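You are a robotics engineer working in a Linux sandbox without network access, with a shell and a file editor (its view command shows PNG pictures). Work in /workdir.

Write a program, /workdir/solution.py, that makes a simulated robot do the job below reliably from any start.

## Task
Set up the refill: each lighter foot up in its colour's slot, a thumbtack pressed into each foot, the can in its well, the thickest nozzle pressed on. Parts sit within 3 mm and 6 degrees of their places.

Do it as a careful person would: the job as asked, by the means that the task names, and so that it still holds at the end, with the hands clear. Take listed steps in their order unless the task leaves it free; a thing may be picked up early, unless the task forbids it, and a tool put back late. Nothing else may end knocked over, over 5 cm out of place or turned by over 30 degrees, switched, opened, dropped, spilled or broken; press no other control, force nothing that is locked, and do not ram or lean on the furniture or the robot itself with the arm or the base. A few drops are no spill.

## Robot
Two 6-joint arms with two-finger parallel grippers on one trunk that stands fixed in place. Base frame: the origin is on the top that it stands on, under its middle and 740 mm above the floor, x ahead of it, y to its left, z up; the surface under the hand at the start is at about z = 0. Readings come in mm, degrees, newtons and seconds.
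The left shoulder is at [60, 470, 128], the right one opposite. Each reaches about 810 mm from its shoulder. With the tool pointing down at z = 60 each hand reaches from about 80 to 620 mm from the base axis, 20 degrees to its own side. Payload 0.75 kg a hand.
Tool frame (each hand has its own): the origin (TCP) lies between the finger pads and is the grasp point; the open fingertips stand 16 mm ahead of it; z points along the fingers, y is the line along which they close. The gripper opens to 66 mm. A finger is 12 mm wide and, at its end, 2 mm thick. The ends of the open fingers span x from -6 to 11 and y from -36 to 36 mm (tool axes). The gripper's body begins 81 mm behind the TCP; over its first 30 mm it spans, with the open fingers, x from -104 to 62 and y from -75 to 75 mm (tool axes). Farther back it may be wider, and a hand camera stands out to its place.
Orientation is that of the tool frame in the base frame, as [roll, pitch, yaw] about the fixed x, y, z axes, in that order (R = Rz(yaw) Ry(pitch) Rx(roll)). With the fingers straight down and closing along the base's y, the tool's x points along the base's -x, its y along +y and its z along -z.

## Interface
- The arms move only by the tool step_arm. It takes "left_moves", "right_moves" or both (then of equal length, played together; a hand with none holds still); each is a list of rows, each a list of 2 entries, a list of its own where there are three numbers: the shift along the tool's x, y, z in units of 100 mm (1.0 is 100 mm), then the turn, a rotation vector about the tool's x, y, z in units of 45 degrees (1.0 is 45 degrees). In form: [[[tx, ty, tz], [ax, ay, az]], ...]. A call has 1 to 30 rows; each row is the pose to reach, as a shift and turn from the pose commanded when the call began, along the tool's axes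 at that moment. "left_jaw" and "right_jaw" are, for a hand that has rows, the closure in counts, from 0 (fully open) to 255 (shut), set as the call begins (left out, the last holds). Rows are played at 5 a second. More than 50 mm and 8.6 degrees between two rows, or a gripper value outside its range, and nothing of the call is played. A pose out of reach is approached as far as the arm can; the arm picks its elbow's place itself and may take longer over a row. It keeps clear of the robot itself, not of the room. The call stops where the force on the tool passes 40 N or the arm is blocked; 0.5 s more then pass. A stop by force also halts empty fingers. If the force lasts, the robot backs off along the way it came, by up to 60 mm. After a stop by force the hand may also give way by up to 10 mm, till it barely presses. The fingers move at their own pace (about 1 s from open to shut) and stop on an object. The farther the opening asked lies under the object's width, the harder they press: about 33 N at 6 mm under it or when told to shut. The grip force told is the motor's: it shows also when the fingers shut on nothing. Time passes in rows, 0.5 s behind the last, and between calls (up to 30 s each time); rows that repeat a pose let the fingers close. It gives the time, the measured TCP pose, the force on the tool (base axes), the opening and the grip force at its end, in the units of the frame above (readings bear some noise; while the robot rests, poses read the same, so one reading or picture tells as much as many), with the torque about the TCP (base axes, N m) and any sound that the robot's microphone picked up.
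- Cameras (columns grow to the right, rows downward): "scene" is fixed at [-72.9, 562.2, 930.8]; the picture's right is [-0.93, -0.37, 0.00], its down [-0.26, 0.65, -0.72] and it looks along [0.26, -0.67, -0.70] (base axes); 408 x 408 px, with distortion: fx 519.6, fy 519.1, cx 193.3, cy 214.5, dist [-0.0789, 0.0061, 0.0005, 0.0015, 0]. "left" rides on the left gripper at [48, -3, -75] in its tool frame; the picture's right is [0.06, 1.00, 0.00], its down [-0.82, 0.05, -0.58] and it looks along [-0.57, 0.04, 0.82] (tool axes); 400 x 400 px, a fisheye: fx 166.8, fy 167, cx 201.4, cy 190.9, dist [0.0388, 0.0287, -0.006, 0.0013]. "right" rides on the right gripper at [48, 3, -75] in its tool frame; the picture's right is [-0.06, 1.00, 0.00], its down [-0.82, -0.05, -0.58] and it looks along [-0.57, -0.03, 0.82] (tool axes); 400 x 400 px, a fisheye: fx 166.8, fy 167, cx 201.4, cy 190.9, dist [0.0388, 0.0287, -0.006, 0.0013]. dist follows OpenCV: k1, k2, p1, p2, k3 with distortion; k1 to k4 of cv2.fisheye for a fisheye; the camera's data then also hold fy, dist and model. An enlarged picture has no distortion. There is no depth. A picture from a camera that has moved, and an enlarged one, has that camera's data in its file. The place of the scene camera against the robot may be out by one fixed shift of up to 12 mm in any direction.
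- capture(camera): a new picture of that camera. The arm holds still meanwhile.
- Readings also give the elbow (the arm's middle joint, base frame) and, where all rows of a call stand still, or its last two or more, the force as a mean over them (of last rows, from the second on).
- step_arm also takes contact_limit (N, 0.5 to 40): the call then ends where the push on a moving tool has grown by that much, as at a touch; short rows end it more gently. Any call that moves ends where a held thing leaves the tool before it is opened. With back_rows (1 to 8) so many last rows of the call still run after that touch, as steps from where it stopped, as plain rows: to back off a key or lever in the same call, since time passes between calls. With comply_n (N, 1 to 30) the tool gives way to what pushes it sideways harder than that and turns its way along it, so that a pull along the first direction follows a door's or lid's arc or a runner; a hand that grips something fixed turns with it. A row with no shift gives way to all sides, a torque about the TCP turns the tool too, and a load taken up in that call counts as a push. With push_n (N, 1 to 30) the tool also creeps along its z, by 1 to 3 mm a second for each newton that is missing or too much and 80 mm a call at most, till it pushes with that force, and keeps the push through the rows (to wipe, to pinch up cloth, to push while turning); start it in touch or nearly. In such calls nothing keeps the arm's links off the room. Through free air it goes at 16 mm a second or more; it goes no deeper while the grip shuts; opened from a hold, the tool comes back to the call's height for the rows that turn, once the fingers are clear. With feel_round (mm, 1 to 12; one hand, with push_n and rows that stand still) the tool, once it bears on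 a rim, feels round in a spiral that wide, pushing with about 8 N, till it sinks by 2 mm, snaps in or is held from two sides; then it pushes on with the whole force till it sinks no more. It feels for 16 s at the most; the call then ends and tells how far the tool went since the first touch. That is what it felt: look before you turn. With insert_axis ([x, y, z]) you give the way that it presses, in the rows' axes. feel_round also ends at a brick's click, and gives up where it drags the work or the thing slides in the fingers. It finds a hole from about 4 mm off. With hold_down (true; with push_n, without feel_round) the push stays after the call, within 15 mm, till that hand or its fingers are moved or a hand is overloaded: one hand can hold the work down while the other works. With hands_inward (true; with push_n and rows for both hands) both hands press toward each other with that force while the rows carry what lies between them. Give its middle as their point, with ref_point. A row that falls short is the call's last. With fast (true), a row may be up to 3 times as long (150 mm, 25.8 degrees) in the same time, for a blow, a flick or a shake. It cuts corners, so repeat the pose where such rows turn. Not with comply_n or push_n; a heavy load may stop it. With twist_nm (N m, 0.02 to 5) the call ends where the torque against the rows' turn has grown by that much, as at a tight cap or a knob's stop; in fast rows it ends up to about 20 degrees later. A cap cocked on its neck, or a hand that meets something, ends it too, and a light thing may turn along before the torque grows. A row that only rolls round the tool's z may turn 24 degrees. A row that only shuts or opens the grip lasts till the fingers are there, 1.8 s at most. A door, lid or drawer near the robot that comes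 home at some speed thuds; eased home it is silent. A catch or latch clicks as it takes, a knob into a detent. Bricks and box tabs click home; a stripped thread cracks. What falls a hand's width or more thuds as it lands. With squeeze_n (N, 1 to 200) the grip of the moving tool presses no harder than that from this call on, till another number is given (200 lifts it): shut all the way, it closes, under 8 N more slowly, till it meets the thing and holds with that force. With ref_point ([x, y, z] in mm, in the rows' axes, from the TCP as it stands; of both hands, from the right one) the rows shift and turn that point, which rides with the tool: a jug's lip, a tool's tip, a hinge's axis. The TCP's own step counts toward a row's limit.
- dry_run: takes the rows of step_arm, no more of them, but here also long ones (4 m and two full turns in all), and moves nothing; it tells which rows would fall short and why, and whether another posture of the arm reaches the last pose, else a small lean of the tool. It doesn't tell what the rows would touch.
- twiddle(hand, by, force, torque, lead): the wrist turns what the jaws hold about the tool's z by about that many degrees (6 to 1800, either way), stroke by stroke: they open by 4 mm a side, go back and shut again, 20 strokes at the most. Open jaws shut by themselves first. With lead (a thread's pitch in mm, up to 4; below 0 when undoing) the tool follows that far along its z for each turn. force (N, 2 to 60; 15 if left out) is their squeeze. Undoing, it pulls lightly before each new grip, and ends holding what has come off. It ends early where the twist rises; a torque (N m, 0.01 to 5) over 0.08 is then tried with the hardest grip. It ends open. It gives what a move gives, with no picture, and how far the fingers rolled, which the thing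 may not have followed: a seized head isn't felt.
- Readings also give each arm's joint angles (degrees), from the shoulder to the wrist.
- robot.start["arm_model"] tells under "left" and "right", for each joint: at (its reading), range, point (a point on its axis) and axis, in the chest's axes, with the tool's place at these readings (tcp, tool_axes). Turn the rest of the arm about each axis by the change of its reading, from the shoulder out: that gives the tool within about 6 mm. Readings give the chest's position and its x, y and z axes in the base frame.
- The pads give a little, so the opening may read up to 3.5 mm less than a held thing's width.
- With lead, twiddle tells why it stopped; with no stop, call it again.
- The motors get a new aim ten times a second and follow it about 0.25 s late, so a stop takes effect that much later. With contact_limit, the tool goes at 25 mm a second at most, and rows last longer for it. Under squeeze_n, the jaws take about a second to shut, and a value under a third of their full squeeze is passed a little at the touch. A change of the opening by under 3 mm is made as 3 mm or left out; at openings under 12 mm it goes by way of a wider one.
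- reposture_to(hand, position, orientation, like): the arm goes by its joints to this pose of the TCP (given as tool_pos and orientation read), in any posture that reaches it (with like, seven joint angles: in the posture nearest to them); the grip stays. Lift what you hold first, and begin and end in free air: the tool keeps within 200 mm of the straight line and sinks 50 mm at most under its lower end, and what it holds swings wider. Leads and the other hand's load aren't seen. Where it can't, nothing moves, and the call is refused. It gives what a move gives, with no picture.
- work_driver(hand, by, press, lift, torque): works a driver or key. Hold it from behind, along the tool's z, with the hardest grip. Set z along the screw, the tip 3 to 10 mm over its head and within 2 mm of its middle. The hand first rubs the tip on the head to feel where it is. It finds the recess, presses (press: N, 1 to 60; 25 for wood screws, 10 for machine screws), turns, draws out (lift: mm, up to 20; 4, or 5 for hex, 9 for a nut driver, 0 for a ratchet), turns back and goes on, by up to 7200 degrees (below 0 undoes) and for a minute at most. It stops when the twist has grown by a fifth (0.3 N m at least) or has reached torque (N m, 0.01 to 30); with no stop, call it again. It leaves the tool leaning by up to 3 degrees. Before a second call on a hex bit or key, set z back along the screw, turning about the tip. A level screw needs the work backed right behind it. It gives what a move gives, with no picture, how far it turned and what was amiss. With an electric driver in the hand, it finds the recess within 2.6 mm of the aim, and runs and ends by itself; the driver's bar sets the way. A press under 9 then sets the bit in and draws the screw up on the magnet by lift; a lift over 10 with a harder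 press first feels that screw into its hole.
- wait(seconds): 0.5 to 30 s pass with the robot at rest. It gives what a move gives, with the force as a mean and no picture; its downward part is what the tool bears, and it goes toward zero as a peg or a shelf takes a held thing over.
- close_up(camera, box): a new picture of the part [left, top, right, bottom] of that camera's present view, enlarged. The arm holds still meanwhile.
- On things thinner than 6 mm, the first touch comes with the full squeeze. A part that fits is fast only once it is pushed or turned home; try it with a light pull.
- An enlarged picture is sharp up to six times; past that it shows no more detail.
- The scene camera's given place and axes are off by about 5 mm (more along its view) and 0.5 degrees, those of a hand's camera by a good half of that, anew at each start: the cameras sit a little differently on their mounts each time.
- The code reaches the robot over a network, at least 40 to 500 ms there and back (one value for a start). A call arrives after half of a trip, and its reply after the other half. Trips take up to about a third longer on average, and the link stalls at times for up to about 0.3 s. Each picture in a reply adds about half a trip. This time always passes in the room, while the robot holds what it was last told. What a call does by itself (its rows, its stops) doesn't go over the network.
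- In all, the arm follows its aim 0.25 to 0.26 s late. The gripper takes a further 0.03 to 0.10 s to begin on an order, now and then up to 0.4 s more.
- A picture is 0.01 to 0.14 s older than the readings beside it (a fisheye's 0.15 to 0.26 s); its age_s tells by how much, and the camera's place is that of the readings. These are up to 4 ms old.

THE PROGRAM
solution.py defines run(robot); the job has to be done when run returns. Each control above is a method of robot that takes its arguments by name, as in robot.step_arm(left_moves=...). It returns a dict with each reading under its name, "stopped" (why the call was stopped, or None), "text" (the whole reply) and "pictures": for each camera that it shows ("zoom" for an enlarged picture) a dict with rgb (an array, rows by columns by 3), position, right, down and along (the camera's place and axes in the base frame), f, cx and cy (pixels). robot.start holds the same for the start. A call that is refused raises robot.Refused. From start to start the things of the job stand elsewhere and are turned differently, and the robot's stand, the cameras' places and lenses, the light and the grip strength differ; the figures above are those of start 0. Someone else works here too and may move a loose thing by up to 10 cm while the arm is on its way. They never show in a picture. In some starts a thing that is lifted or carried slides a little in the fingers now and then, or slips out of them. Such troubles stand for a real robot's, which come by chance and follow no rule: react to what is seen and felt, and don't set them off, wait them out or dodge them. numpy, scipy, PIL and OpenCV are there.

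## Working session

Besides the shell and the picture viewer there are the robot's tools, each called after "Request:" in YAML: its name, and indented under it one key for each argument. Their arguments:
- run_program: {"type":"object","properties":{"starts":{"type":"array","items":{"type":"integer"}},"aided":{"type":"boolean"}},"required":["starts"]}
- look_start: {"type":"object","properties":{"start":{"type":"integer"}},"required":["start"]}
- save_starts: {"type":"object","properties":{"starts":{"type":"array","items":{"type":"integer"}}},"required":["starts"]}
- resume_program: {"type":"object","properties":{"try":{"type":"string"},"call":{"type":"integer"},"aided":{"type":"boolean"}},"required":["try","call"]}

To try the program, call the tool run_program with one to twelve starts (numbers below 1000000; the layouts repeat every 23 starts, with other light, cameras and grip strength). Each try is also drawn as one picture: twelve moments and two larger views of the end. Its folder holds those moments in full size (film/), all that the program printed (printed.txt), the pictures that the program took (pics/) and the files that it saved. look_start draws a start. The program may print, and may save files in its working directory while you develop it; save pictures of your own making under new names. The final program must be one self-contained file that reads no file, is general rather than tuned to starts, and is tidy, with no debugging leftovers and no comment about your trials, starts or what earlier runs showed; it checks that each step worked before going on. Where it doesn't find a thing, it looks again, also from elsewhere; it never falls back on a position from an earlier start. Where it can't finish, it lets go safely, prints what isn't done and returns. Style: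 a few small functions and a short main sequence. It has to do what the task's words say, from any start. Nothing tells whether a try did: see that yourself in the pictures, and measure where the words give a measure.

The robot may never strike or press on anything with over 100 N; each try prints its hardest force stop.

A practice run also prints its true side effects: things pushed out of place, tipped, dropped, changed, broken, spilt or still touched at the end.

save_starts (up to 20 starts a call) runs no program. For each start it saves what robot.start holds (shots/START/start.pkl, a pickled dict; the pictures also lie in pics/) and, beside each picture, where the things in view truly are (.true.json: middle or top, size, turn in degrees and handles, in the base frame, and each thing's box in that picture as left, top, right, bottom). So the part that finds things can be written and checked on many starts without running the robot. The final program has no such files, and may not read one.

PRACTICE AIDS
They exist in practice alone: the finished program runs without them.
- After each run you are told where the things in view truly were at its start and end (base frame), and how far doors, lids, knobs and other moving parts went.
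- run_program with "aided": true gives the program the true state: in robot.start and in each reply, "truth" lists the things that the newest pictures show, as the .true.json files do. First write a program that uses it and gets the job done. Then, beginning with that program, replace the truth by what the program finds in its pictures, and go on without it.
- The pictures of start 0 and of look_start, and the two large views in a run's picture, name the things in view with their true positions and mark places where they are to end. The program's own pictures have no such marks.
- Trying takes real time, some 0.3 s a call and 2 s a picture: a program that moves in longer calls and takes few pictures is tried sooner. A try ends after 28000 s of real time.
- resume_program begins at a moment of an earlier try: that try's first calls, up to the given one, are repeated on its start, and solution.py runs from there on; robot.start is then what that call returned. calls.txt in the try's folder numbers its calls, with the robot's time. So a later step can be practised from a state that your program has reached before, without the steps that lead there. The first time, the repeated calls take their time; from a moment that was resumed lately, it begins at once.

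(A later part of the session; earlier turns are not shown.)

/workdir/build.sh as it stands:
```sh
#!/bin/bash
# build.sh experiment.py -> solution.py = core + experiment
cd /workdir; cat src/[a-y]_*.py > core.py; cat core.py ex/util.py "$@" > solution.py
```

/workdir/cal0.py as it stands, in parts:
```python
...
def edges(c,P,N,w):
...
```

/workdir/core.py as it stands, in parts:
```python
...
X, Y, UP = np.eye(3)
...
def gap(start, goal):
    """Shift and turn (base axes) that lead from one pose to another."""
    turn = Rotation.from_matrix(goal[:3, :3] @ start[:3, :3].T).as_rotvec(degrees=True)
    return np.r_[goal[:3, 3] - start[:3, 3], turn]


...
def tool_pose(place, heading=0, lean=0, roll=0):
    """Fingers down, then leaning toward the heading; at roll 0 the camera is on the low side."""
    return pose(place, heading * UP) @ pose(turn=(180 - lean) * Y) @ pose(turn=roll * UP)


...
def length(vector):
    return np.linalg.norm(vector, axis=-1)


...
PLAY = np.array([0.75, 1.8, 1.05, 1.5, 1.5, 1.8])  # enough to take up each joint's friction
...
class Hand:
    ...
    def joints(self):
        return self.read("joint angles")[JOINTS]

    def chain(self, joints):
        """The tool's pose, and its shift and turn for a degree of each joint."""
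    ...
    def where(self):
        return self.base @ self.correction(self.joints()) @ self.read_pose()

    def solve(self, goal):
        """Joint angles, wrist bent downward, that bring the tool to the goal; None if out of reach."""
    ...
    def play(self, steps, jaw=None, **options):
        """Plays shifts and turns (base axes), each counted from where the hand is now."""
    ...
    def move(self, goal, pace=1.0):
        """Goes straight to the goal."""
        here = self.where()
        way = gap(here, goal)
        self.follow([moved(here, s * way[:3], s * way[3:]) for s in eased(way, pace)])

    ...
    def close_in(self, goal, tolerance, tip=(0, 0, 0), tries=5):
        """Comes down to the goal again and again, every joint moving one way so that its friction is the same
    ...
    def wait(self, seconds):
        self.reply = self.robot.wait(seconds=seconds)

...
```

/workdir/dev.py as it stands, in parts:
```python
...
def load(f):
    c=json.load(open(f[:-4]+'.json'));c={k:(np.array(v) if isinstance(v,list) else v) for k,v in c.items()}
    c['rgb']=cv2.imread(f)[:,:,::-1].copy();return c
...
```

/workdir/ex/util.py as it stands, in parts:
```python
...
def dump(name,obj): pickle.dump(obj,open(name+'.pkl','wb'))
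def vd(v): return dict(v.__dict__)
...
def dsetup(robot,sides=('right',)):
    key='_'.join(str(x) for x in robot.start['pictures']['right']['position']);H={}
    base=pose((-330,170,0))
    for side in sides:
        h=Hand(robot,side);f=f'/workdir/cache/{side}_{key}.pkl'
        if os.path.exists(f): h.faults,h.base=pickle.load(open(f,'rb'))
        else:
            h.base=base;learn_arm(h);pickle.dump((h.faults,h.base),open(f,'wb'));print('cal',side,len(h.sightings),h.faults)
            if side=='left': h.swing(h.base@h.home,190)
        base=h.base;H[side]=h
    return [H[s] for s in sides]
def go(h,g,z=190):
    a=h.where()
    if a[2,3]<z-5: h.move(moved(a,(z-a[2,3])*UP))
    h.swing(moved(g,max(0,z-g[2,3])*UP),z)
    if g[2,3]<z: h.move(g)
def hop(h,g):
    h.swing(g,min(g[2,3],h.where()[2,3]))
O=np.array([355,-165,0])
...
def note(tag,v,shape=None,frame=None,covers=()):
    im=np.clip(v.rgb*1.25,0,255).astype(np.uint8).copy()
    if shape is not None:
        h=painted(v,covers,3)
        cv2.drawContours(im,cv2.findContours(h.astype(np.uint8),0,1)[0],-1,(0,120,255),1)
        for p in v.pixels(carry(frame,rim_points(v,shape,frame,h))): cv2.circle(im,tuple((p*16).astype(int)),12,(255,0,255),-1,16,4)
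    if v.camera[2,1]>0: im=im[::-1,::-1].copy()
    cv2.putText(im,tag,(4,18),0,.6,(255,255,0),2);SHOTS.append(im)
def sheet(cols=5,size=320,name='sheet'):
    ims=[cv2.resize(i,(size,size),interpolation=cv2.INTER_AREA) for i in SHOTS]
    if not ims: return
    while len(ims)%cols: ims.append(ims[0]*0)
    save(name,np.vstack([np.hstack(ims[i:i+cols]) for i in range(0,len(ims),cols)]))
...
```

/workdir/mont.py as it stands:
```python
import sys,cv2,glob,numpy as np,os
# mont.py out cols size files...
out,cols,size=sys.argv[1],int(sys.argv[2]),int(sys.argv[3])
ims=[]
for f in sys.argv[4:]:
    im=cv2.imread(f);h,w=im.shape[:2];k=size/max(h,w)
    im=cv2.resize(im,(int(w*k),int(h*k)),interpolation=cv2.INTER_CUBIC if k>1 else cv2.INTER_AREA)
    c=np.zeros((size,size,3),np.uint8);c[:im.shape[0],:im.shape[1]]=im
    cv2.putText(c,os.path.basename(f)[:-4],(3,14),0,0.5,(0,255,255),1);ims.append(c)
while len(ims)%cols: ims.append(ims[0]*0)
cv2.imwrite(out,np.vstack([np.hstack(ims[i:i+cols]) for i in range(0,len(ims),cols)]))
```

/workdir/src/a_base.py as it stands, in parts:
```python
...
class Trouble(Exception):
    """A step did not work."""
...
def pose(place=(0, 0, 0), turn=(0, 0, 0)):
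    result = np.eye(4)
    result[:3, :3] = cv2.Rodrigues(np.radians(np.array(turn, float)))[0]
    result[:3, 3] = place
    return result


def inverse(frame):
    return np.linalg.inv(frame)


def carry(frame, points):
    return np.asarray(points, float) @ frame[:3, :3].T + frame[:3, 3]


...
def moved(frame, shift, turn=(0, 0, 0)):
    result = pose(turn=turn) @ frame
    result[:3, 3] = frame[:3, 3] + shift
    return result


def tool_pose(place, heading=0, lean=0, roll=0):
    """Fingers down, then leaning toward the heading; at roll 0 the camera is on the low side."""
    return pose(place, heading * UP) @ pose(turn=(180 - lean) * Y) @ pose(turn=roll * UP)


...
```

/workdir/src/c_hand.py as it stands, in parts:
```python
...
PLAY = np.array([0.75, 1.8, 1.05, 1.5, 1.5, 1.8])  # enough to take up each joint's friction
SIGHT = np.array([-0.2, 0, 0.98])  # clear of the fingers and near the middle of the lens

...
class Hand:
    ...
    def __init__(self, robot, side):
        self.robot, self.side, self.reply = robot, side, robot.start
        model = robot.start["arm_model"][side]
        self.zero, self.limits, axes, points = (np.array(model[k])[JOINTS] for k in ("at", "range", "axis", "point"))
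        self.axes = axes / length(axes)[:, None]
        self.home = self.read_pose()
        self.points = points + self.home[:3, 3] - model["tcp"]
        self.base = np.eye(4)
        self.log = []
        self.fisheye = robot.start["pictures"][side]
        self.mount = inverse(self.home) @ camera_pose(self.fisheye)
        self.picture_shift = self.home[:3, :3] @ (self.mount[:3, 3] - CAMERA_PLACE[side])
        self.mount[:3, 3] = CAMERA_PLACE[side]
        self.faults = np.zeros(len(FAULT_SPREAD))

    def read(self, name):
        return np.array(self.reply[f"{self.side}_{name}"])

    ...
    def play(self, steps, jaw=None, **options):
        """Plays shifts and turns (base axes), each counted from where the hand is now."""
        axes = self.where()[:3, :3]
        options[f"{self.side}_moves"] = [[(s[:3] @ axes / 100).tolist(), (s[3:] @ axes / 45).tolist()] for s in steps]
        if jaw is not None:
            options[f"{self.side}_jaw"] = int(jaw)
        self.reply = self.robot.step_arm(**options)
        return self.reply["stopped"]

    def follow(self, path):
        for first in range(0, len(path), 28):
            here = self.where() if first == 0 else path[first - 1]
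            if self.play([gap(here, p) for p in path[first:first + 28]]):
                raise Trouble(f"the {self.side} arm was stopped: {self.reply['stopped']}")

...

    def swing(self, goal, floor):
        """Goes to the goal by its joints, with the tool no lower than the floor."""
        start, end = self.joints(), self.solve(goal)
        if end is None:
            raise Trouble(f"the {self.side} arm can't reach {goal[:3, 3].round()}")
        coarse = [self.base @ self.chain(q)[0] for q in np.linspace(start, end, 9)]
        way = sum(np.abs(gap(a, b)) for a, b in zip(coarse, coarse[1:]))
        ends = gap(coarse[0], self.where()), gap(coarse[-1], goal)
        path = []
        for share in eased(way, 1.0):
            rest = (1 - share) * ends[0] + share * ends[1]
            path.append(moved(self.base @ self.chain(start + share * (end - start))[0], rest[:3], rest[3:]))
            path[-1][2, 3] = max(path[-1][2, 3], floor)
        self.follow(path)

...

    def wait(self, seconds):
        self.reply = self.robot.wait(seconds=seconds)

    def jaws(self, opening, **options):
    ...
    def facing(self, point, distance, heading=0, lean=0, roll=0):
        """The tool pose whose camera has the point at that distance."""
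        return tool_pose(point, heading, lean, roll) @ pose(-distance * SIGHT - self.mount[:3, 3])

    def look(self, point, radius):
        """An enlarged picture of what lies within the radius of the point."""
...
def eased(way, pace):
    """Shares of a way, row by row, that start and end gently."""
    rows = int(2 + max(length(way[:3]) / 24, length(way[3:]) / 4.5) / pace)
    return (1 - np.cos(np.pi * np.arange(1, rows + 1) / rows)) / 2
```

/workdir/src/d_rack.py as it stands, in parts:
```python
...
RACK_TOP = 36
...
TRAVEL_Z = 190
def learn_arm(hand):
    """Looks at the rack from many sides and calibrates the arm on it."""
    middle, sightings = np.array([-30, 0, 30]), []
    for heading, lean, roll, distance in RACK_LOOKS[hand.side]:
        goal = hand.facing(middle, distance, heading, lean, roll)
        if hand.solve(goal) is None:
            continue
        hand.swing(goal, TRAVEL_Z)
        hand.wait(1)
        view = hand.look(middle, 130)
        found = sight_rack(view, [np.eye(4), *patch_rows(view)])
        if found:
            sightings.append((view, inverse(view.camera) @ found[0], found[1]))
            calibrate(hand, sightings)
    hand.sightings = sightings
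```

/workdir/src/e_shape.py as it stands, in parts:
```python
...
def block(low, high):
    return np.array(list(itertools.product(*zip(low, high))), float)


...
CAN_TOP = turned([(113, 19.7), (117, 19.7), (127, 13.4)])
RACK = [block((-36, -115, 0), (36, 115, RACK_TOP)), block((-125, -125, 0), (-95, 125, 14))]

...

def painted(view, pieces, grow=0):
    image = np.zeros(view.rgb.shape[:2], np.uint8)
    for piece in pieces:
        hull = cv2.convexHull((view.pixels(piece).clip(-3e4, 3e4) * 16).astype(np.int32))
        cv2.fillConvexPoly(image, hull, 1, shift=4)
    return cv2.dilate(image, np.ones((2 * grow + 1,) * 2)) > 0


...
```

Request:
resume_program:
  try: "017_start11"
  call: 102
  aided: true

```text
start 11: the program ran to its end; ended at 197 s after 17 calls; force stops 1, the hardest at 40 N; side effects: none; picture: runs/019_start11/film.png
truly, at the start (base frame, mm): empty lighter middle [125.0, -335.0, 7.0], turned 9.0 degrees; empty lighter middle [280.0, -411.0, 7.0], turned 25.0 degrees; empty lighter middle [364.0, -424.0, 7.0], turned 30.0 degrees; small gas can middle [422.0, -250.0, 70.0], turned 87.0 degrees; thumbtack middle [397.0, 30.0, 4.0], turned 157.0 degrees; thumbtack middle [106.0, -161.0, 4.0], turned 167.0 degrees; thumbtack middle [243.0, 23.0, 4.0], turned -107.0 degrees; thick adapter nozzle middle [187.0, -280.0, 3.0], turned 56.0 degrees; burner tube middle [335.0, 295.0, 104.0], turned -90.0 degrees; wind shield middle [335.0, 295.0, 109.0], turned -90.0 degrees; scrap tray middle [265.0, 455.0, 9.0], turned -90.0 degrees; bench burner middle [335.0, 295.0, 38.0], turned -90.0 degrees; burner leaflet middle [614.0, 325.0, 133.0], turned -90.0 degrees; sooty jet middle [295.0, 165.0, 21.0], turned -90.0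 degrees; new jet middle [255.0, 165.0, 21.0], turned -90.0 degrees; light switch rocker middle [736.0, -500.0, 453.0], turned to 7.0 degrees (shut -7.0, open 7.0)
truly, at the end (base frame, mm): empty lighter middle [125.0, -335.0, 7.0], turned 9.0 degrees; empty lighter middle [280.0, -411.0, 7.0], turned 25.0 degrees; empty lighter middle [364.0, -424.0, 7.0], turned 30.0 degrees; small gas can middle [355.0, -240.0, 76.0], turned 83.0 degrees; thumbtack middle [397.0, 30.0, 4.0], turned 157.0 degrees; thumbtack middle [106.0, -161.0, 4.0], turned 167.0 degrees; thumbtack middle [243.0, 23.0, 4.0], turned -107.0 degrees; thick adapter nozzle middle [355.0, -240.0, 146.0], turned -121.0 degrees; thin adapter nozzle middle [245.0, -270.0, 20.0], turned -90.0 degrees; middling adapter nozzle middle [245.0, -190.0, 20.0], turned -90.0 degrees; refill leaflet middle [621.0, -158.0, 133.0], turned -91.0 degrees; sooty jet middle [295.0, 165.0, 21.0], turned -90.0 degrees; new jet middle [255.0, 165.0, 21.0], turned -90.0 degrees; wind shield middle [335.0, 295.0, 109.0], turned -90.0 degrees
truly, parts that move: light switch rocker turns from -7 (shut) to 7 (open) degrees: 7 at the start, 7 to 7 on the way, 7 at the end
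16 [-0.    0.01 -0.  ] [-0.2 -1.1 23.5] 4.0 None None
18 [ 0.29  0.31 -0.02] [ 0.8  0.2 28.7] 4.0 None None
20 [ 0.69  0.83 -0.13] [-0.3 -1.  32.1] 4.0 None None
22 [ 1.19  1.13 -0.15] [-1.1 -1.2 34.9] 4.0 None None
24 [ 1.59  1.33 -0.06] [ 0.3 -1.7 35.7] 4.0 None None
26 [ 1.99  1.63 -0.05] [ 0.7 -0.4 38. ] 4.0 None None
28 [1.98 1.55 0.42] [-0.5 -2.   2.5] 4.0 stopped in row 3 (right hand): the force on the tool passed its limit at 40 N (the readings are from after the stop); the commanded pose is now the measured one None
z28 moved [ 3.71  3.39  0.37  0.51 -4.13  0.  ] score 0.98 at [  3.81 -71.61 141.57] [-4.13 -0.51]
end moved [-0.4  -0.21 -0.72 -0.21  0.21 -0.  ] score 0.82 at [ -0.3  -75.21 140.48] [0.21 0.21]
[(array([  0., -75., 146.]), -121.0, 0)]
```

```bash
cd /workdir && cat > ex/e7.py <<'E'
def run(robot):
    h,=dsetup(robot,('right',));rng=np.random.default_rng(0);out=[]
    for g in (tool_pose((6,40,190),0,54,0),tool_pose((-150,-150,170),80,40,180)):
        hop(h,g);h.move(g);h.close_in(g,1,tries=2)
        rates=h.chain(h.joints())[1];cmd=np.zeros(6)
        base=-rates@(np.copysign(PLAY,np.linalg.solve(rates,np.r_[-UP,0,0,0])))
        for amp,rows,ease in((1,10,0),(1,3,0),(1,1,0),(2,10,1),(2,4,0),(2,2,0),(1,20,0)):
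            back=base*amp+np.r_[4*UP,0,0,0];D=[];P=[];Q=[];W=[]
            for k in range(8):
                d=np.r_[rng.uniform(-1.5,1.5,3),0,0,0]
                sh=np.linspace(1,0,rows+1)[1:];sh=sh**2 if ease else sh
                h.play([d-cmd+back*s for s in(.5,1,1,*sh)]);cmd=d
                D.append(d);P.append(gap(g,h.where()));Q.append(h.joints()-np.linalg.solve(rates,d));h.wait(1);W.append(gap(g,h.where())-P[-1])
            D,P,Q,W=map(np.array,(D,P,Q,W))
            print(amp,rows,ease,'sd',(P-D)[:,:3].std(0),'mean',(P-D)[:,:3].mean(0),'q sd',Q.std(0),'creep',abs(W[:,:3]).max().round(2))
        h.play([-cmd])
E
./build.sh ex/e7.py
```

```text
(no output)
```

Request:
run_program:
  starts: [11]
  aided: true

```text
start 11: the program ran to its end; ended at 508 s after 234 calls; force stops 0; side effects: none; picture: runs/020_start11/film.png
truly, at the start (base frame, mm): empty lighter middle [125.0, -335.0, 7.0], turned 9.0 degrees; empty lighter middle [280.0, -411.0, 7.0], turned 25.0 degrees; empty lighter middle [364.0, -424.0, 7.0], turned 30.0 degrees; small gas can middle [422.0, -250.0, 70.0], turned 87.0 degrees; thumbtack middle [397.0, 30.0, 4.0], turned 157.0 degrees; thumbtack middle [106.0, -161.0, 4.0], turned 167.0 degrees; thumbtack middle [243.0, 23.0, 4.0], turned -107.0 degrees; thick adapter nozzle middle [187.0, -280.0, 3.0], turned 56.0 degrees; burner tube middle [335.0, 295.0, 104.0], turned -90.0 degrees; wind shield middle [335.0, 295.0, 109.0], turned -90.0 degrees; scrap tray middle [265.0, 455.0, 9.0], turned -90.0 degrees; bench burner middle [335.0, 295.0, 38.0], turned -90.0 degrees; burner leaflet middle [614.0, 325.0, 133.0], turned -90.0 degrees; sooty jet middle [295.0, 165.0, 21.0], turned -90.0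 degrees; new jet middle [255.0, 165.0, 21.0], turned -90.0 degrees; light switch rocker middle [736.0, -500.0, 453.0], turned to 7.0 degrees (shut -7.0, open 7.0)
truly, at the end (base frame, mm): empty lighter middle [125.0, -335.0, 7.0], turned 9.0 degrees; empty lighter middle [280.0, -411.0, 7.0], turned 25.0 degrees; empty lighter middle [364.0, -424.0, 7.0], turned 30.0 degrees; small gas can middle [422.0, -250.0, 70.0], turned 87.0 degrees; thumbtack middle [397.0, 30.0, 4.0], turned 157.0 degrees; thumbtack middle [106.0, -161.0, 4.0], turned 167.0 degrees; thumbtack middle [243.0, 23.0, 4.0], turned -107.0 degrees; burner tube middle [335.0, 295.0, 104.0], turned -90.0 degrees; wind shield middle [335.0, 295.0, 109.0], turned -90.0 degrees; scrap tray middle [265.0, 455.0, 9.0], turned -90.0 degrees; bench burner middle [335.0, 295.0, 38.0], turned -90.0 degrees; burner leaflet middle [614.0, 325.0, 133.0], turned -90.0 degrees; sooty jet middle [295.0, 165.0, 21.0], turned -90.0 degrees; new jet middle [255.0, 165.0, 21.0], turned -90.0 degrees; refill leaflet middle [621.0, -158.0, 133.0], turned -91.0 degrees
truly, parts that move: light switch rocker turns from -7 (shut) to 7 (open) degrees: 7 at the start, 7 to 7 on the way, 7 at the end
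1 10 0 sd [0.49 0.61 0.49] mean [-0.38 -0.64 -1.34] q sd [0.11 0.15 0.11 0.13 0.14 0.25] creep 0.9
1 3 0 sd [0.44 0.48 0.82] mean [ 0.16 -0.95 -1.  ] q sd [0.07 0.06 0.26 0.28 0.2  0.28] creep 1.3
1 1 0 sd [1.04 0.77 0.87] mean [ 0.3  -1.08 -1.91] q sd [0.16 0.19 0.21 0.11 0.09 0.29] creep 0.79
2 10 1 sd [0.55 0.52 0.36] mean [-0.19 -1.02 -1.62] q sd [0.08 0.1  0.12 0.2  0.19 0.23] creep 1.19
2 4 0 sd [0.86 0.83 0.65] mean [-0.1  -0.83 -1.05] q sd [0.14 0.15 0.16 0.18 0.16 0.21] creep 0.8
2 2 0 sd [1.28 1.12 1.  ] mean [-0.73 -0.9  -0.74] q sd [0.16 0.28 0.28 0.15 0.2  0.2 ] creep 1.48
1 20 0 sd [0.46 0.46 0.59] mean [ 0.27 -0.96 -1.34] q sd [0.1  0.12 0.14 0.07 0.16 0.09] creep 0.71
1 10 0 sd [0.37 0.35 0.54] mean [-0.61  0.47  0.89] q sd [0.17 0.11 0.16 0.1  0.22 0.18] creep 0.5
1 3 0 sd [0.27 0.72 0.33] mean [-1.28  0.68  1.08] q sd [0.41 0.1  0.09 0.11 0.31 0.42] creep 1.1
1 1 0 sd [1.14 0.73 0.75] mean [-0.62  0.4   1.11] q sd [0.51 0.35 0.16 0.27 0.34 0.67] creep 1.42
2 10 1 sd [0.43 0.45 0.4 ] mean [-0.5   0.58  0.88] q sd [0.19 0.12 0.08 0.13 0.16 0.24] creep 0.6
2 4 0 sd [0.53 0.52 0.58] mean [-0.98  0.72  1.77] q sd [0.3  0.12 0.19 0.19 0.25 0.39] creep 1.32
2 2 0 sd [0.66 0.36 0.48] mean [-0.76  0.11  0.84] q sd [0.19 0.18 0.16 0.1  0.12 0.3 ] creep 1.1
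1 20 0 sd [0.53 0.33 0.6 ] mean [-0.69  0.56  0.85] q sd [0.17 0.17 0.13 0.09 0.15 0.16] creep 0.8
```

```bash
cd /workdir && cat > ex/e7.py <<'E'
def run(robot):
    h,=dsetup(robot,('right',));rng=np.random.default_rng(0);out=[]
    for g in (tool_pose((6,40,190),0,54,0),tool_pose((-150,-150,170),80,40,180)):
        hop(h,g);h.move(g);h.close_in(g,1,tries=2)
        rates=h.chain(h.joints())[1];cmd=np.zeros(6)
        base=-rates@(np.copysign(PLAY,np.linalg.solve(rates,np.r_[-UP,0,0,0])))
        for amp,rows,ease in((1,10,0),(1,20,1),(1.5,20,1),(1.5,14,2)):
            back=base*amp+np.r_[4*UP,0,0,0];D=[];P=[];W=[]
            for k in range(8):
                d=np.r_[rng.uniform(-1.5,1.5,3),0,0,0]
                sh=np.linspace(1,0,rows+1)[1:];sh=sh**2 if ease==1 else (1-np.cos(np.pi*sh))/2 if ease else sh
                h.play([d-cmd+back*s for s in(.25,.75,1,1,1,*sh)]);cmd=d
                D.append(d);p=[gap(g,h.where())[:3]]
                for j in range(3): h.wait(.5);p.append(gap(g,h.where())[:3])
                P.append(p)
            D,P=map(np.array,(D,P))
            print(amp,rows,ease,'sd0',(P[:,0]-D[:,:3]).std(0),'sd',(P[:,-1]-D[:,:3]).std(0),'creep',length(np.diff(P,axis=1)).mean(0))
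        # slow straight descent after the stroke
        for rep in range(2):
            h.play([-cmd+back*s for s in(.25,.75,1,1,1,*sh)]);cmd=0*cmd;h.wait(1);a=h.where();tr=[]
            for k in range(10): h.play([np.r_[-s*UP,0,0,0] for s in(.33,.67,1,1,1)]);cmd[2]-=1;tr.append(gap(a,h.where())[:3])
            print(np.array(tr).T.round(1))
        h.play([-cmd])
E
./build.sh ex/e7.py
```

```text
(no output)
```

Request:
run_program:
  starts: [11]
  aided: true

```text
start 11: the program ran to its end; ended at 644 s after 314 calls; force stops 0; side effects: none; picture: runs/021_start11/film.png
truly, at the start (base frame, mm): empty lighter middle [125.0, -335.0, 7.0], turned 9.0 degrees; empty lighter middle [280.0, -411.0, 7.0], turned 25.0 degrees; empty lighter middle [364.0, -424.0, 7.0], turned 30.0 degrees; small gas can middle [422.0, -250.0, 70.0], turned 87.0 degrees; thumbtack middle [397.0, 30.0, 4.0], turned 157.0 degrees; thumbtack middle [106.0, -161.0, 4.0], turned 167.0 degrees; thumbtack middle [243.0, 23.0, 4.0], turned -107.0 degrees; thick adapter nozzle middle [187.0, -280.0, 3.0], turned 56.0 degrees; burner tube middle [335.0, 295.0, 104.0], turned -90.0 degrees; wind shield middle [335.0, 295.0, 109.0], turned -90.0 degrees; scrap tray middle [265.0, 455.0, 9.0], turned -90.0 degrees; bench burner middle [335.0, 295.0, 38.0], turned -90.0 degrees; burner leaflet middle [614.0, 325.0, 133.0], turned -90.0 degrees; sooty jet middle [295.0, 165.0, 21.0], turned -90.0 degrees; new jet middle [255.0, 165.0, 21.0], turned -90.0 degrees; light switch rocker middle [736.0, -500.0, 453.0], turned to 7.0 degrees (shut -7.0, open 7.0)
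truly, at the end (base frame, mm): empty lighter middle [125.0, -335.0, 7.0], turned 9.0 degrees; empty lighter middle [280.0, -411.0, 7.0], turned 25.0 degrees; empty lighter middle [364.0, -424.0, 7.0], turned 30.0 degrees; small gas can middle [422.0, -250.0, 70.0], turned 87.0 degrees; thumbtack middle [397.0, 30.0, 4.0], turned 157.0 degrees; thumbtack middle [106.0, -161.0, 4.0], turned 167.0 degrees; thumbtack middle [243.0, 23.0, 4.0], turned -107.0 degrees; burner tube middle [335.0, 295.0, 104.0], turned -90.0 degrees; wind shield middle [335.0, 295.0, 109.0], turned -90.0 degrees; scrap tray middle [265.0, 455.0, 9.0], turned -90.0 degrees; bench burner middle [335.0, 295.0, 38.0], turned -90.0 degrees; burner leaflet middle [614.0, 325.0, 133.0], turned -90.0 degrees; sooty jet middle [295.0, 165.0, 21.0], turned -90.0 degrees; new jet middle [255.0, 165.0, 21.0], turned -90.0 degrees; refill leaflet middle [621.0, -158.0, 133.0], turned -91.0 degrees
truly, parts that move: light switch rocker turns from -7 (shut) to 7 (open) degrees: 7 at the start, 7 to 7 on the way, 7 at the end
1 10 0 sd0 [0.41 0.3  0.56] sd [0.52 0.26 0.73] creep [0.65 0.35 0.37]
1 20 1 sd0 [0.31 0.42 0.63] sd [0.31 0.44 0.45] creep [0.24 0.22 0.27]
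1.5 20 1 sd0 [0.46 0.26 0.57] sd [0.36 0.24 0.6 ] creep [0.43 0.22 0.29]
1.5 14 2 sd0 [0.47 0.6  0.6 ] sd [0.57 0.59 0.44] creep [0.37 0.33 0.34]
[[-0.   0.5  0.8  0.8  0.9  0.9  0.8  1.   1.   0.9]
 [ 0.   0.   0.1  0.   0.  -0.2  0.1  0.3 -0.  -0. ]
 [-1.6 -1.9 -3.4 -3.7 -4.  -5.4 -6.6 -7.7 -8.7 -9.4]]
[[ 0.5  0.5  0.8  0.8  0.8  1.   0.7  0.7  0.8  0.5]
 [ 0.3  0.2  0.2  0.2  0.1 -0.4 -0.7 -0.4 -0.7 -0.7]
 [-0.9 -1.3 -2.2 -3.9 -4.2 -5.4 -5.7 -7.3 -8.3 -9.5]]
1 10 0 sd0 [0.61 0.38 0.47] sd [0.65 0.35 0.43] creep [0.23 0.21 0.32]
1 20 1 sd0 [0.4  0.43 0.54] sd [0.45 0.49 0.51] creep [0.23 0.17 0.18]
1.5 20 1 sd0 [0.47 0.32 0.52] sd [0.49 0.3  0.47] creep [0.2  0.19 0.2 ]
1.5 14 2 sd0 [0.66 0.39 0.46] sd [0.71 0.4  0.37] creep [0.41 0.28 0.16]
[[-0.9 -1.  -0.7 -0.3 -0.3 -0.5 -1.2 -1.3  0.2  0.7]
 [-0.1 -0.1  0.2  0.   0.6  0.5  0.3  0.3  0.4  0.6]
 [-2.  -2.2 -3.3 -3.9 -4.7 -5.2 -6.4 -6.7 -7.8 -9.1]]
[[ -0.3  -0.    0.2   0.1  -0.9  -1.4  -0.3  -0.6   0.   -0.2]
 [ -0.1  -0.2   0.   -0.1  -0.1  -0.3   0.3   0.2   0.6   0.5]
 [ -1.   -2.   -2.4  -4.2  -5.8  -6.6  -7.3  -8.6  -9.5 -10. ]]
```

```bash
cd /workdir && python - <<'E'
import json,glob,collections
S=collections.defaultdict(set);T=[]
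for s in range(20):
    for f in glob.glob(f'shots/{s}/pics/*.true.json'):
        for t in json.load(open(f))['things']:
            if 'centre' not in t: continue
            if any(k in t['name'] for k in('jet','burner','shield','tray','middling')): S[t['name']].add(tuple(t['centre']))
            if ('tack' in t['name'] or 'thick' in t['name'] or 'can' in t['name']) and (t['centre'][1]>60 or t['centre'][0]<100): T.append((s,t['name'][:6],*map(int,t['centre'][:2])))
for k,v in S.items(): print(k,v)
print(sorted(set(T)))
E
rm -f tmp/a.png; python mont.py tmp/a.png 2 600 shots/9/pics/000_scene.png shots/9/pics/000_left.png
```

```text
burner tube {(285.0, 295.0, 104.0), (335.0, 245.0, 104.0), (335.0, 295.0, 104.0)}
wind shield {(285.0, 295.0, 109.0), (335.0, 245.0, 109.0), (335.0, 295.0, 109.0)}
scrap tray {(215.0, 455.0, 9.0), (265.0, 405.0, 9.0), (265.0, 455.0, 9.0)}
bench burner {(335.0, 295.0, 38.0), (285.0, 295.0, 38.0), (335.0, 245.0, 38.0)}
burner leaflet {(614.0, 325.0, 133.0), (564.0, 325.0, 133.0), (614.0, 275.0, 133.0)}
sooty jet {(295.0, 115.0, 21.0), (245.0, 165.0, 21.0), (295.0, 165.0, 21.0)}
new jet {(205.0, 165.0, 21.0), (255.0, 115.0, 21.0), (255.0, 165.0, 21.0)}
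middling adapter nozzle {(245.0, -190.0, 20.0)}
[(3, 'thumbt', 222, 138), (6, 'small ', 89, -34), (8, 'small ', 357, 91), (13, 'thumbt', 52, -298), (19, 'thumbt', 407, 70)]
```

View /workdir/tmp/a.png

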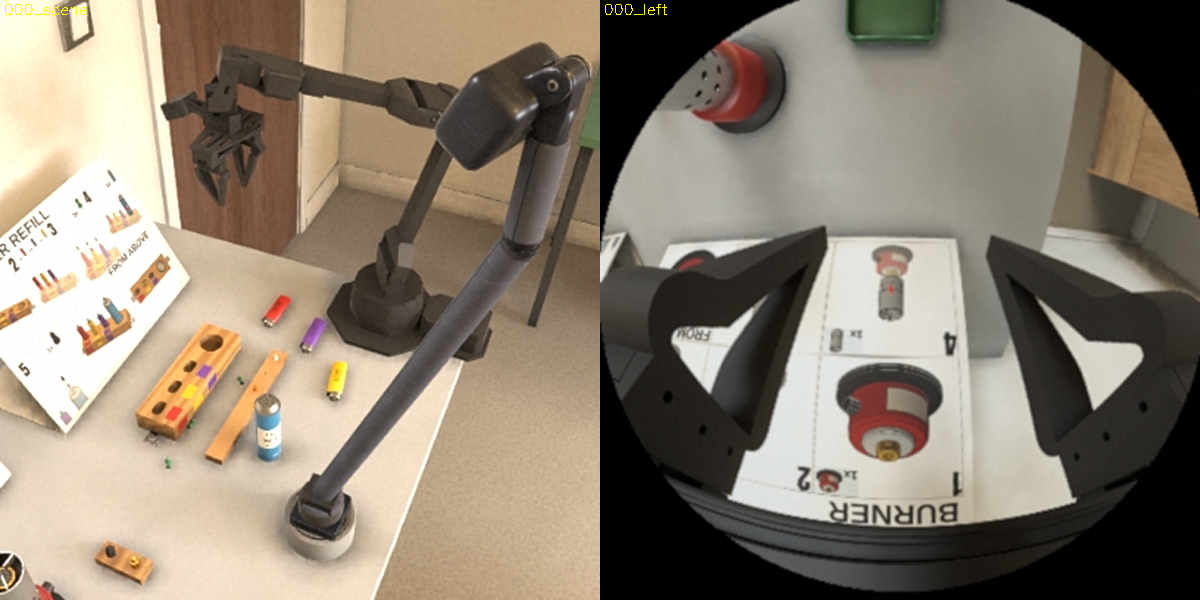

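```bash
cd /workdir && python - <<'E'
s=open('src/c_hand.py').read()
a=s.index('    def swing');b=s.index('    def wait')
s=s[:a]+'''    def route(self, goal, floor):
        """Poses that lead to the goal by the joints, with the tool raised to the floor."""
        start, end = self.joints(), self.solve(goal)
        if end is None:
            raise Trouble(f"the {self.side} arm can't reach {goal[:3, 3].round()}")
        coarse = [self.base @ self.chain(q)[0] for q in np.linspace(start, end, 9)]
        way = sum(np.abs(gap(a, b)) for a, b in zip(coarse, coarse[1:]))
        ends = gap(coarse[0], self.where()), gap(coarse[-1], goal)
        path = []
        for share in eased(way, 1.0):
            rest = (1 - share) * ends[0] + share * ends[1]
            path.append(raised(moved(self.base @ self.chain(start + share * (end - start))[0], rest[:3], rest[3:]), floor))
        return path

    def close_in(self, goal, tolerance, tip=(0, 0, 0), tries=6):
        """Comes down to the goal again and again, every joint moving one way so that its friction is the same
        each time, till the tip (tool frame) is within the tolerance of its place."""
        way = gap(self.where(), goal)
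        if length(way[:3]) > 10 or length(way[3:]) > 3:
            self.move(moved(goal, 6 * UP), 0.6)
        rates = self.chain(self.joints())[1]
        back = -rates @ (np.copysign(PLAY, np.linalg.solve(rates, np.r_[-UP, 0, 0, 0]))) + np.r_[4 * UP, 0, 0, 0]
        for attempt in range(tries):
            way = gap(self.where(), goal) * (1 if attempt < 2 else 0.6)
            self.play([(way + back) * share for share in (0.3, 0.7, 1)]
                      + [way + back * share ** 2 for share in np.linspace(1, 0, 17)])
            miss = carry(goal, tip) - carry(self.where(), tip)
            self.log.append(miss.round(1))
            if length(miss * [1, 1, 0.5]) < tolerance:
                break

'''+s[b:]
s=s.replace('''        self.reply = self.robot.step_arm(**options)
        return self.reply["stopped"]
''','''        return self.call("step_arm", **options)["stopped"]
''').replace('''        self.reply = self.robot.wait(seconds=seconds)
''','''        self.call("wait", seconds=seconds)
''').replace('''    def read(self, name):
''','''    def call(self, control, **arguments):
        self.reply = getattr(self.robot, control)(**arguments)
        self.heard += self.reply.get("heard") or ""
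        return self.reply

    def read(self, name):
''').replace('self.robot, self.side, self.reply = robot, side, robot.start','self.robot, self.side, self.reply, self.heard = robot, side, robot.start, ""')
open('src/c_hand.py','w').write(s)
s=open('src/a_base.py').read()
s=s.replace('''def tool_pose''','''def raised(frame, floor):
    return moved(frame, max(0, floor - frame[2, 3]) * UP)


def tool_pose''')
open('src/a_base.py','w').write(s)
s=open('src/d_rack.py').read()
s=s.replace('hand.swing(goal, TRAVEL_Z)','hand.follow(hand.route(goal, TRAVEL_Z))')
open('src/d_rack.py','w').write(s)
s=open('ex/util.py').read()
s=s.replace("h.swing(h.base@h.home,190)","h.follow(h.route(h.base@h.home,190))").replace("h.swing(moved(g,max(0,z-g[2,3])*UP),z)","h.follow(h.route(g,z))").replace("h.swing(g,min(g[2,3],h.where()[2,3]))","h.follow(h.route(g,min(g[2,3],h.where()[2,3])))")
open('ex/util.py','w').write(s)
E
cat > src/f_room.py <<'E'


# ---------------------------------------------------------------- room to move

class Box:
    """An obstacle: a box in a frame, with rounded edges."""

    def __init__(self, low, high, frame=np.eye(4), rounding=0):
        self.corners, self.rounding = carry(frame, block(low, high)), rounding
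        self.into = inverse(frame @ pose(np.add(low, high) / 2))
        self.half = np.subtract(high, low) / 2 - rounding

    def distance(self, points):
        beyond = np.abs(carry(self.into, points)) - self.half
        return length(np.maximum(beyond, 0)) + np.minimum(beyond.max(-1), 0) - self.rounding


TABLE = Box((-900, -900, -99), (900, 900, -5))
RACK = [Box((-36, -115, -20), (36, 115, RACK_TOP)), Box((-125, -125, -20), (-95, 125, 14))]
STRIP_NOZZLES = Box((-115, -110, 0), (-105, -20, 28))
NEXT_BENCH = Box((-250, 395, -20), (400, 900, 175))
GRIPPER_BODY = [block((-40, -76, -105), (30, 76, -75)), block((30, -22, -97), (62, 22, -73)),
                block((-104, -25, -120), (-40, 25, -88)), block((-118, -25, -140), (-40, 25, -120)),
                block((-38, -38, -240), (38, 38, -105))]


def fingers(opening):
    """The two fingers in the tool frame."""
    finger = np.array([(x, y, z) for z, xs, ys in ((16.7, (-1.2, 8.9), (0, 1.4)), (-25, (-21, 20), (3.8, 23)),
                                                   (-50, (-28, 28), (6, 28))) for x in xs for y in ys])
    return [(finger + opening / 2 * Y) * [1, side, 1] for side in (1, -1)]


def skin(pieces, shares=(0, 0.05, 0.12, 0.22, 0.35, 0.5, 0.67, 0.84, 1)):
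    """Points along the lines between each piece's corners."""
    lines = np.array([pair for piece in pieces for pair in itertools.combinations(piece, 2)])
    return np.concatenate([lines[:, 0] + share * (lines[:, 1] - lines[:, 0]) for share in shares])


def gripper(opening):
    tips = [finger[first:first + 8] for finger in fingers(opening) for first in (0, 4)]
    return np.unique(skin(tips + GRIPPER_BODY).round(1), axis=0)


def room(tool, points, obstacles):
    """The room that points of the tool frame have, less a margin that grows with the distance from the fingertips."""
    margins = 0.08 * length(points - [4, 0, 12])
    points = carry(tool, points)
    return min((box.distance(points) - margins).min() for box in obstacles)


def travel(hand, goal, obstacles, points):
    """Goes up, across and down to the goal, as low as the obstacles allow."""
    for floor in range(70, 340, 30):
        path = hand.route(goal, floor)
        if all(room(tool, points, obstacles) > 12 for tool in path[::2] + path[-1:]):
            break
    else:
        raise Trouble(f"the {hand.side} hand has no free way to {goal[:3, 3].round()}")
    if hand.where()[2, 3] < floor:
        hand.move(raised(hand.where(), floor))
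    hand.follow(hand.route(goal, floor))
    hand.move(goal)


def viewpoint(hand, point, distance, obstacles, slant=0):
    """A free pose from which the hand's camera sees the point, about so many degrees from straight above."""
    here, points = hand.where(), gripper(66)
    goals = [hand.facing(point, distance, heading, lean, roll) for heading in range(0, 360, 30)
             for lean in (0, 12, 25, 40, 55) for roll in (0, 90, 180, 270) if lean or not roll]

    def cost(goal):
        return abs(np.degrees(np.arccos(-goal[2, :3] @ SIGHT)) - slant) + 0.1 * length(gap(here, goal)[3:])
    for goal in sorted(goals, key=cost):
        sight = np.linspace(carry(goal, hand.mount[:3, 3]), point, 60)[:-2]
        if (hand.solve(goal) is not None and room(goal, points, obstacles) > 15
                and min(box.distance(sight).min() for box in obstacles) > 0):
            return goal
    return None
E
python - <<'E'
s=open('/workdir/src/e_shape.py').read()
a=s.index('RACK = [block');b=s.index('def painted')
s=s[:a]+'\n\n'+s[b:]
open('/workdir/src/e_shape.py','w').write(s)
E
cat > ex/e8.py <<'E'
def run(robot):
    H=dsetup(robot,('right','left'));L=[]
    leaf=Box((0,-260,0),(80,260,300),pose((40,0,0),27*Y))
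    obs=[TABLE,*RACK,NEXT_BENCH,leaf,Box((-330,-300,-20),(140,300,150))]
    pts=gripper(66)
    for h,ys in zip(H,((-270,-100,70),(240,))):
        for i,y in enumerate(ys):
            for x in (60,-105,-270)[::1-2*(i%2)]:
                p=np.array([x,y,0.]);g=viewpoint(h,p+155*UP*0,310,obs[:-1]+[Box((-330,-300,140),(140,300,150))][:0])
                if g is None: print('none',p);continue
                travel(h,g,obs,pts);h.wait(1);v=h.look(p,150);L.append((h.side,p,vd(v),h.where()));note('%d %d'%(x,y),v)
        travel(h,h.base@h.home,obs,pts)
    dump('log',(L,[h.base for h in H]));sheet(4,400)
E
./build.sh ex/e8.py
```

```text
(no output)
```

Request:
run_program:
  starts: [9]

```text
start 9: the program ran to its end; ended at 233 s after 99 calls; force stops 0; side effects: none; picture: runs/022_start9/film.png
truly, at the start (base frame, mm): empty lighter middle [81.0, -272.0, 7.0], turned 13.0 degrees; empty lighter middle [161.0, -356.0, 7.0], turned 2.0 degrees; empty lighter middle [249.0, -388.0, 7.0], turned -1.0 degrees; small gas can middle [125.0, -93.0, 70.0], turned -105.0 degrees; thumbtack middle [259.0, -9.0, 4.0], turned -161.0 degrees; thumbtack middle [263.0, -92.0, 4.0], turned 166.0 degrees; thumbtack middle [235.0, -210.0, 4.0], turned 63.0 degrees; burner tube middle [285.0, 295.0, 104.0], turned -90.0 degrees; wind shield middle [285.0, 295.0, 109.0], turned -90.0 degrees; burner leaflet middle [564.0, 325.0, 133.0], turned -90.0 degrees; scrap tray middle [215.0, 455.0, 9.0], turned -90.0 degrees; bench burner middle [285.0, 295.0, 38.0], turned -90.0 degrees; refill leaflet middle [539.0, -194.0, 133.0], turned -89.0 degrees; sooty jet middle [245.0, 165.0, 21.0], turned -90.0 degrees; new jet middle [205.0, 165.0, 21.0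], turned -90.0 degrees; light switch rocker middle [686.0, -500.0, 453.0], turned to 7.0 degrees (shut -7.0, open 7.0)
truly, at the end (base frame, mm): empty lighter middle [81.0, -272.0, 7.0], turned 13.0 degrees; empty lighter middle [161.0, -356.0, 7.0], turned 2.0 degrees; empty lighter middle [249.0, -388.0, 7.0], turned -1.0 degrees; small gas can middle [125.0, -93.0, 70.0], turned -105.0 degrees; thumbtack middle [259.0, -9.0, 4.0], turned -161.0 degrees; thumbtack middle [263.0, -92.0, 4.0], turned 166.0 degrees; thumbtack middle [235.0, -210.0, 4.0], turned 63.0 degrees; burner tube middle [285.0, 295.0, 104.0], turned -90.0 degrees; wind shield middle [285.0, 295.0, 109.0], turned -90.0 degrees; burner leaflet middle [564.0, 325.0, 133.0], turned -90.0 degrees; scrap tray middle [215.0, 455.0, 9.0], turned -90.0 degrees; bench burner middle [285.0, 295.0, 38.0], turned -90.0 degrees; refill leaflet middle [539.0, -194.0, 133.0], turned -89.0 degrees; sooty jet middle [245.0, 165.0, 21.0], turned -90.0 degrees; new jet middle [205.0, 165.0, 21.0], turned -90.0 degrees; light switch rocker middle [686.0, -500.0, 453.0], turned to 7.0 degrees (shut -7.0, open 7.0)
truly, parts that move: light switch rocker turns from -7 (shut) to 7 (open) degrees: 7 at the start, 7 to 7 on the way, 7 at the end
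cal right 13 [-0.04 -0.05 -0.73  2.08 -2.1   4.37 -0.   -0.11  0.39 -0.08 -0.29 -0.    0.17 -0.29  0.91 -0.27  0.2   0.05]
cal left 8 [ 0.09 -0.17  0.41 -0.51  0.56 -1.4  -0.   -0.01 -0.51 -0.28  0.29  0.   -2.45 -1.94  1.19  0.24 -0.24  0.04]
solution.py:608: RuntimeWarning: invalid value encountered in arccos
  return abs(np.degrees(np.arccos(-goal[2, :3] @ SIGHT)) - slant) + 0.1 * length(gap(here, goal)[3:])
none [-105. -100.    0.]
none [  60. -100.    0.]
none [60. 70.  0.]
none [-105.   70.    0.]
none [ 60. 240.   0.]
```

View /workdir/runs/022_start9/sheet.png

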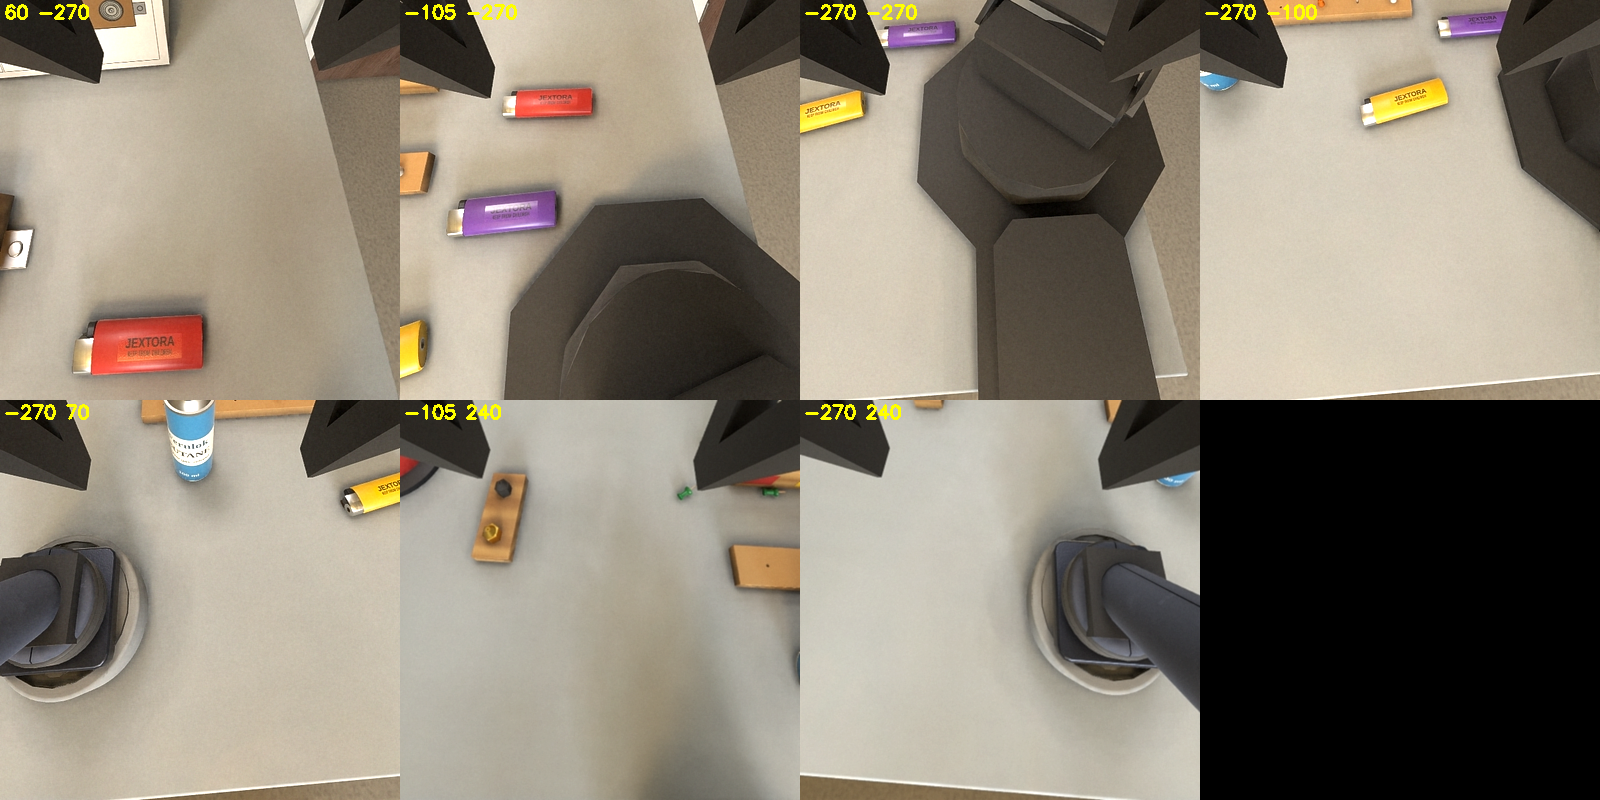

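```bash
cd /workdir && sed -i 's/SIGHT = np.array(\[-0.2, 0, 0.98\])/SIGHT = np.array([-0.2, 0, 0.9797])/' src/c_hand.py && cat > ex/e8.py <<'E'
def run(robot):
    import io,contextlib
    with contextlib.redirect_stdout(io.StringIO()): H=dsetup(robot,('right','left'))
    L=[]
    leaf=Box((0,-260,0),(80,260,300),pose((60,0,0),27*Y))
    obs=[TABLE,*RACK,NEXT_BENCH,leaf,Box((-330,-300,-20),(140,300,150))]
    pts=gripper(66)
    for h,ys in zip(H,((-250,-90,70),(230,))):
        for i,y in enumerate(ys):
            for x in (55,-95,-245)[::1-2*(i%2)]:
                p=np.array([x,y,45.]);g=viewpoint(h,p,270,obs[:-1])
                if g is None: print('none',p);continue
                travel(h,g,obs,pts);h.wait(1);v=h.look(p,130);L.append((h.side,p,vd(v),h.where()));note('%d %d'%(x,y),v)
        travel(h,h.base@h.home,obs,pts)
    dump('log',(L,[{k:v for k,v in h.__dict__.items() if k not in('robot','sightings','reply')} for h in H],[len(getattr(h,'sightings',[])) for h in H]));sheet(4,400)
E
./build.sh ex/e8.py
```

```text
(no output)
```

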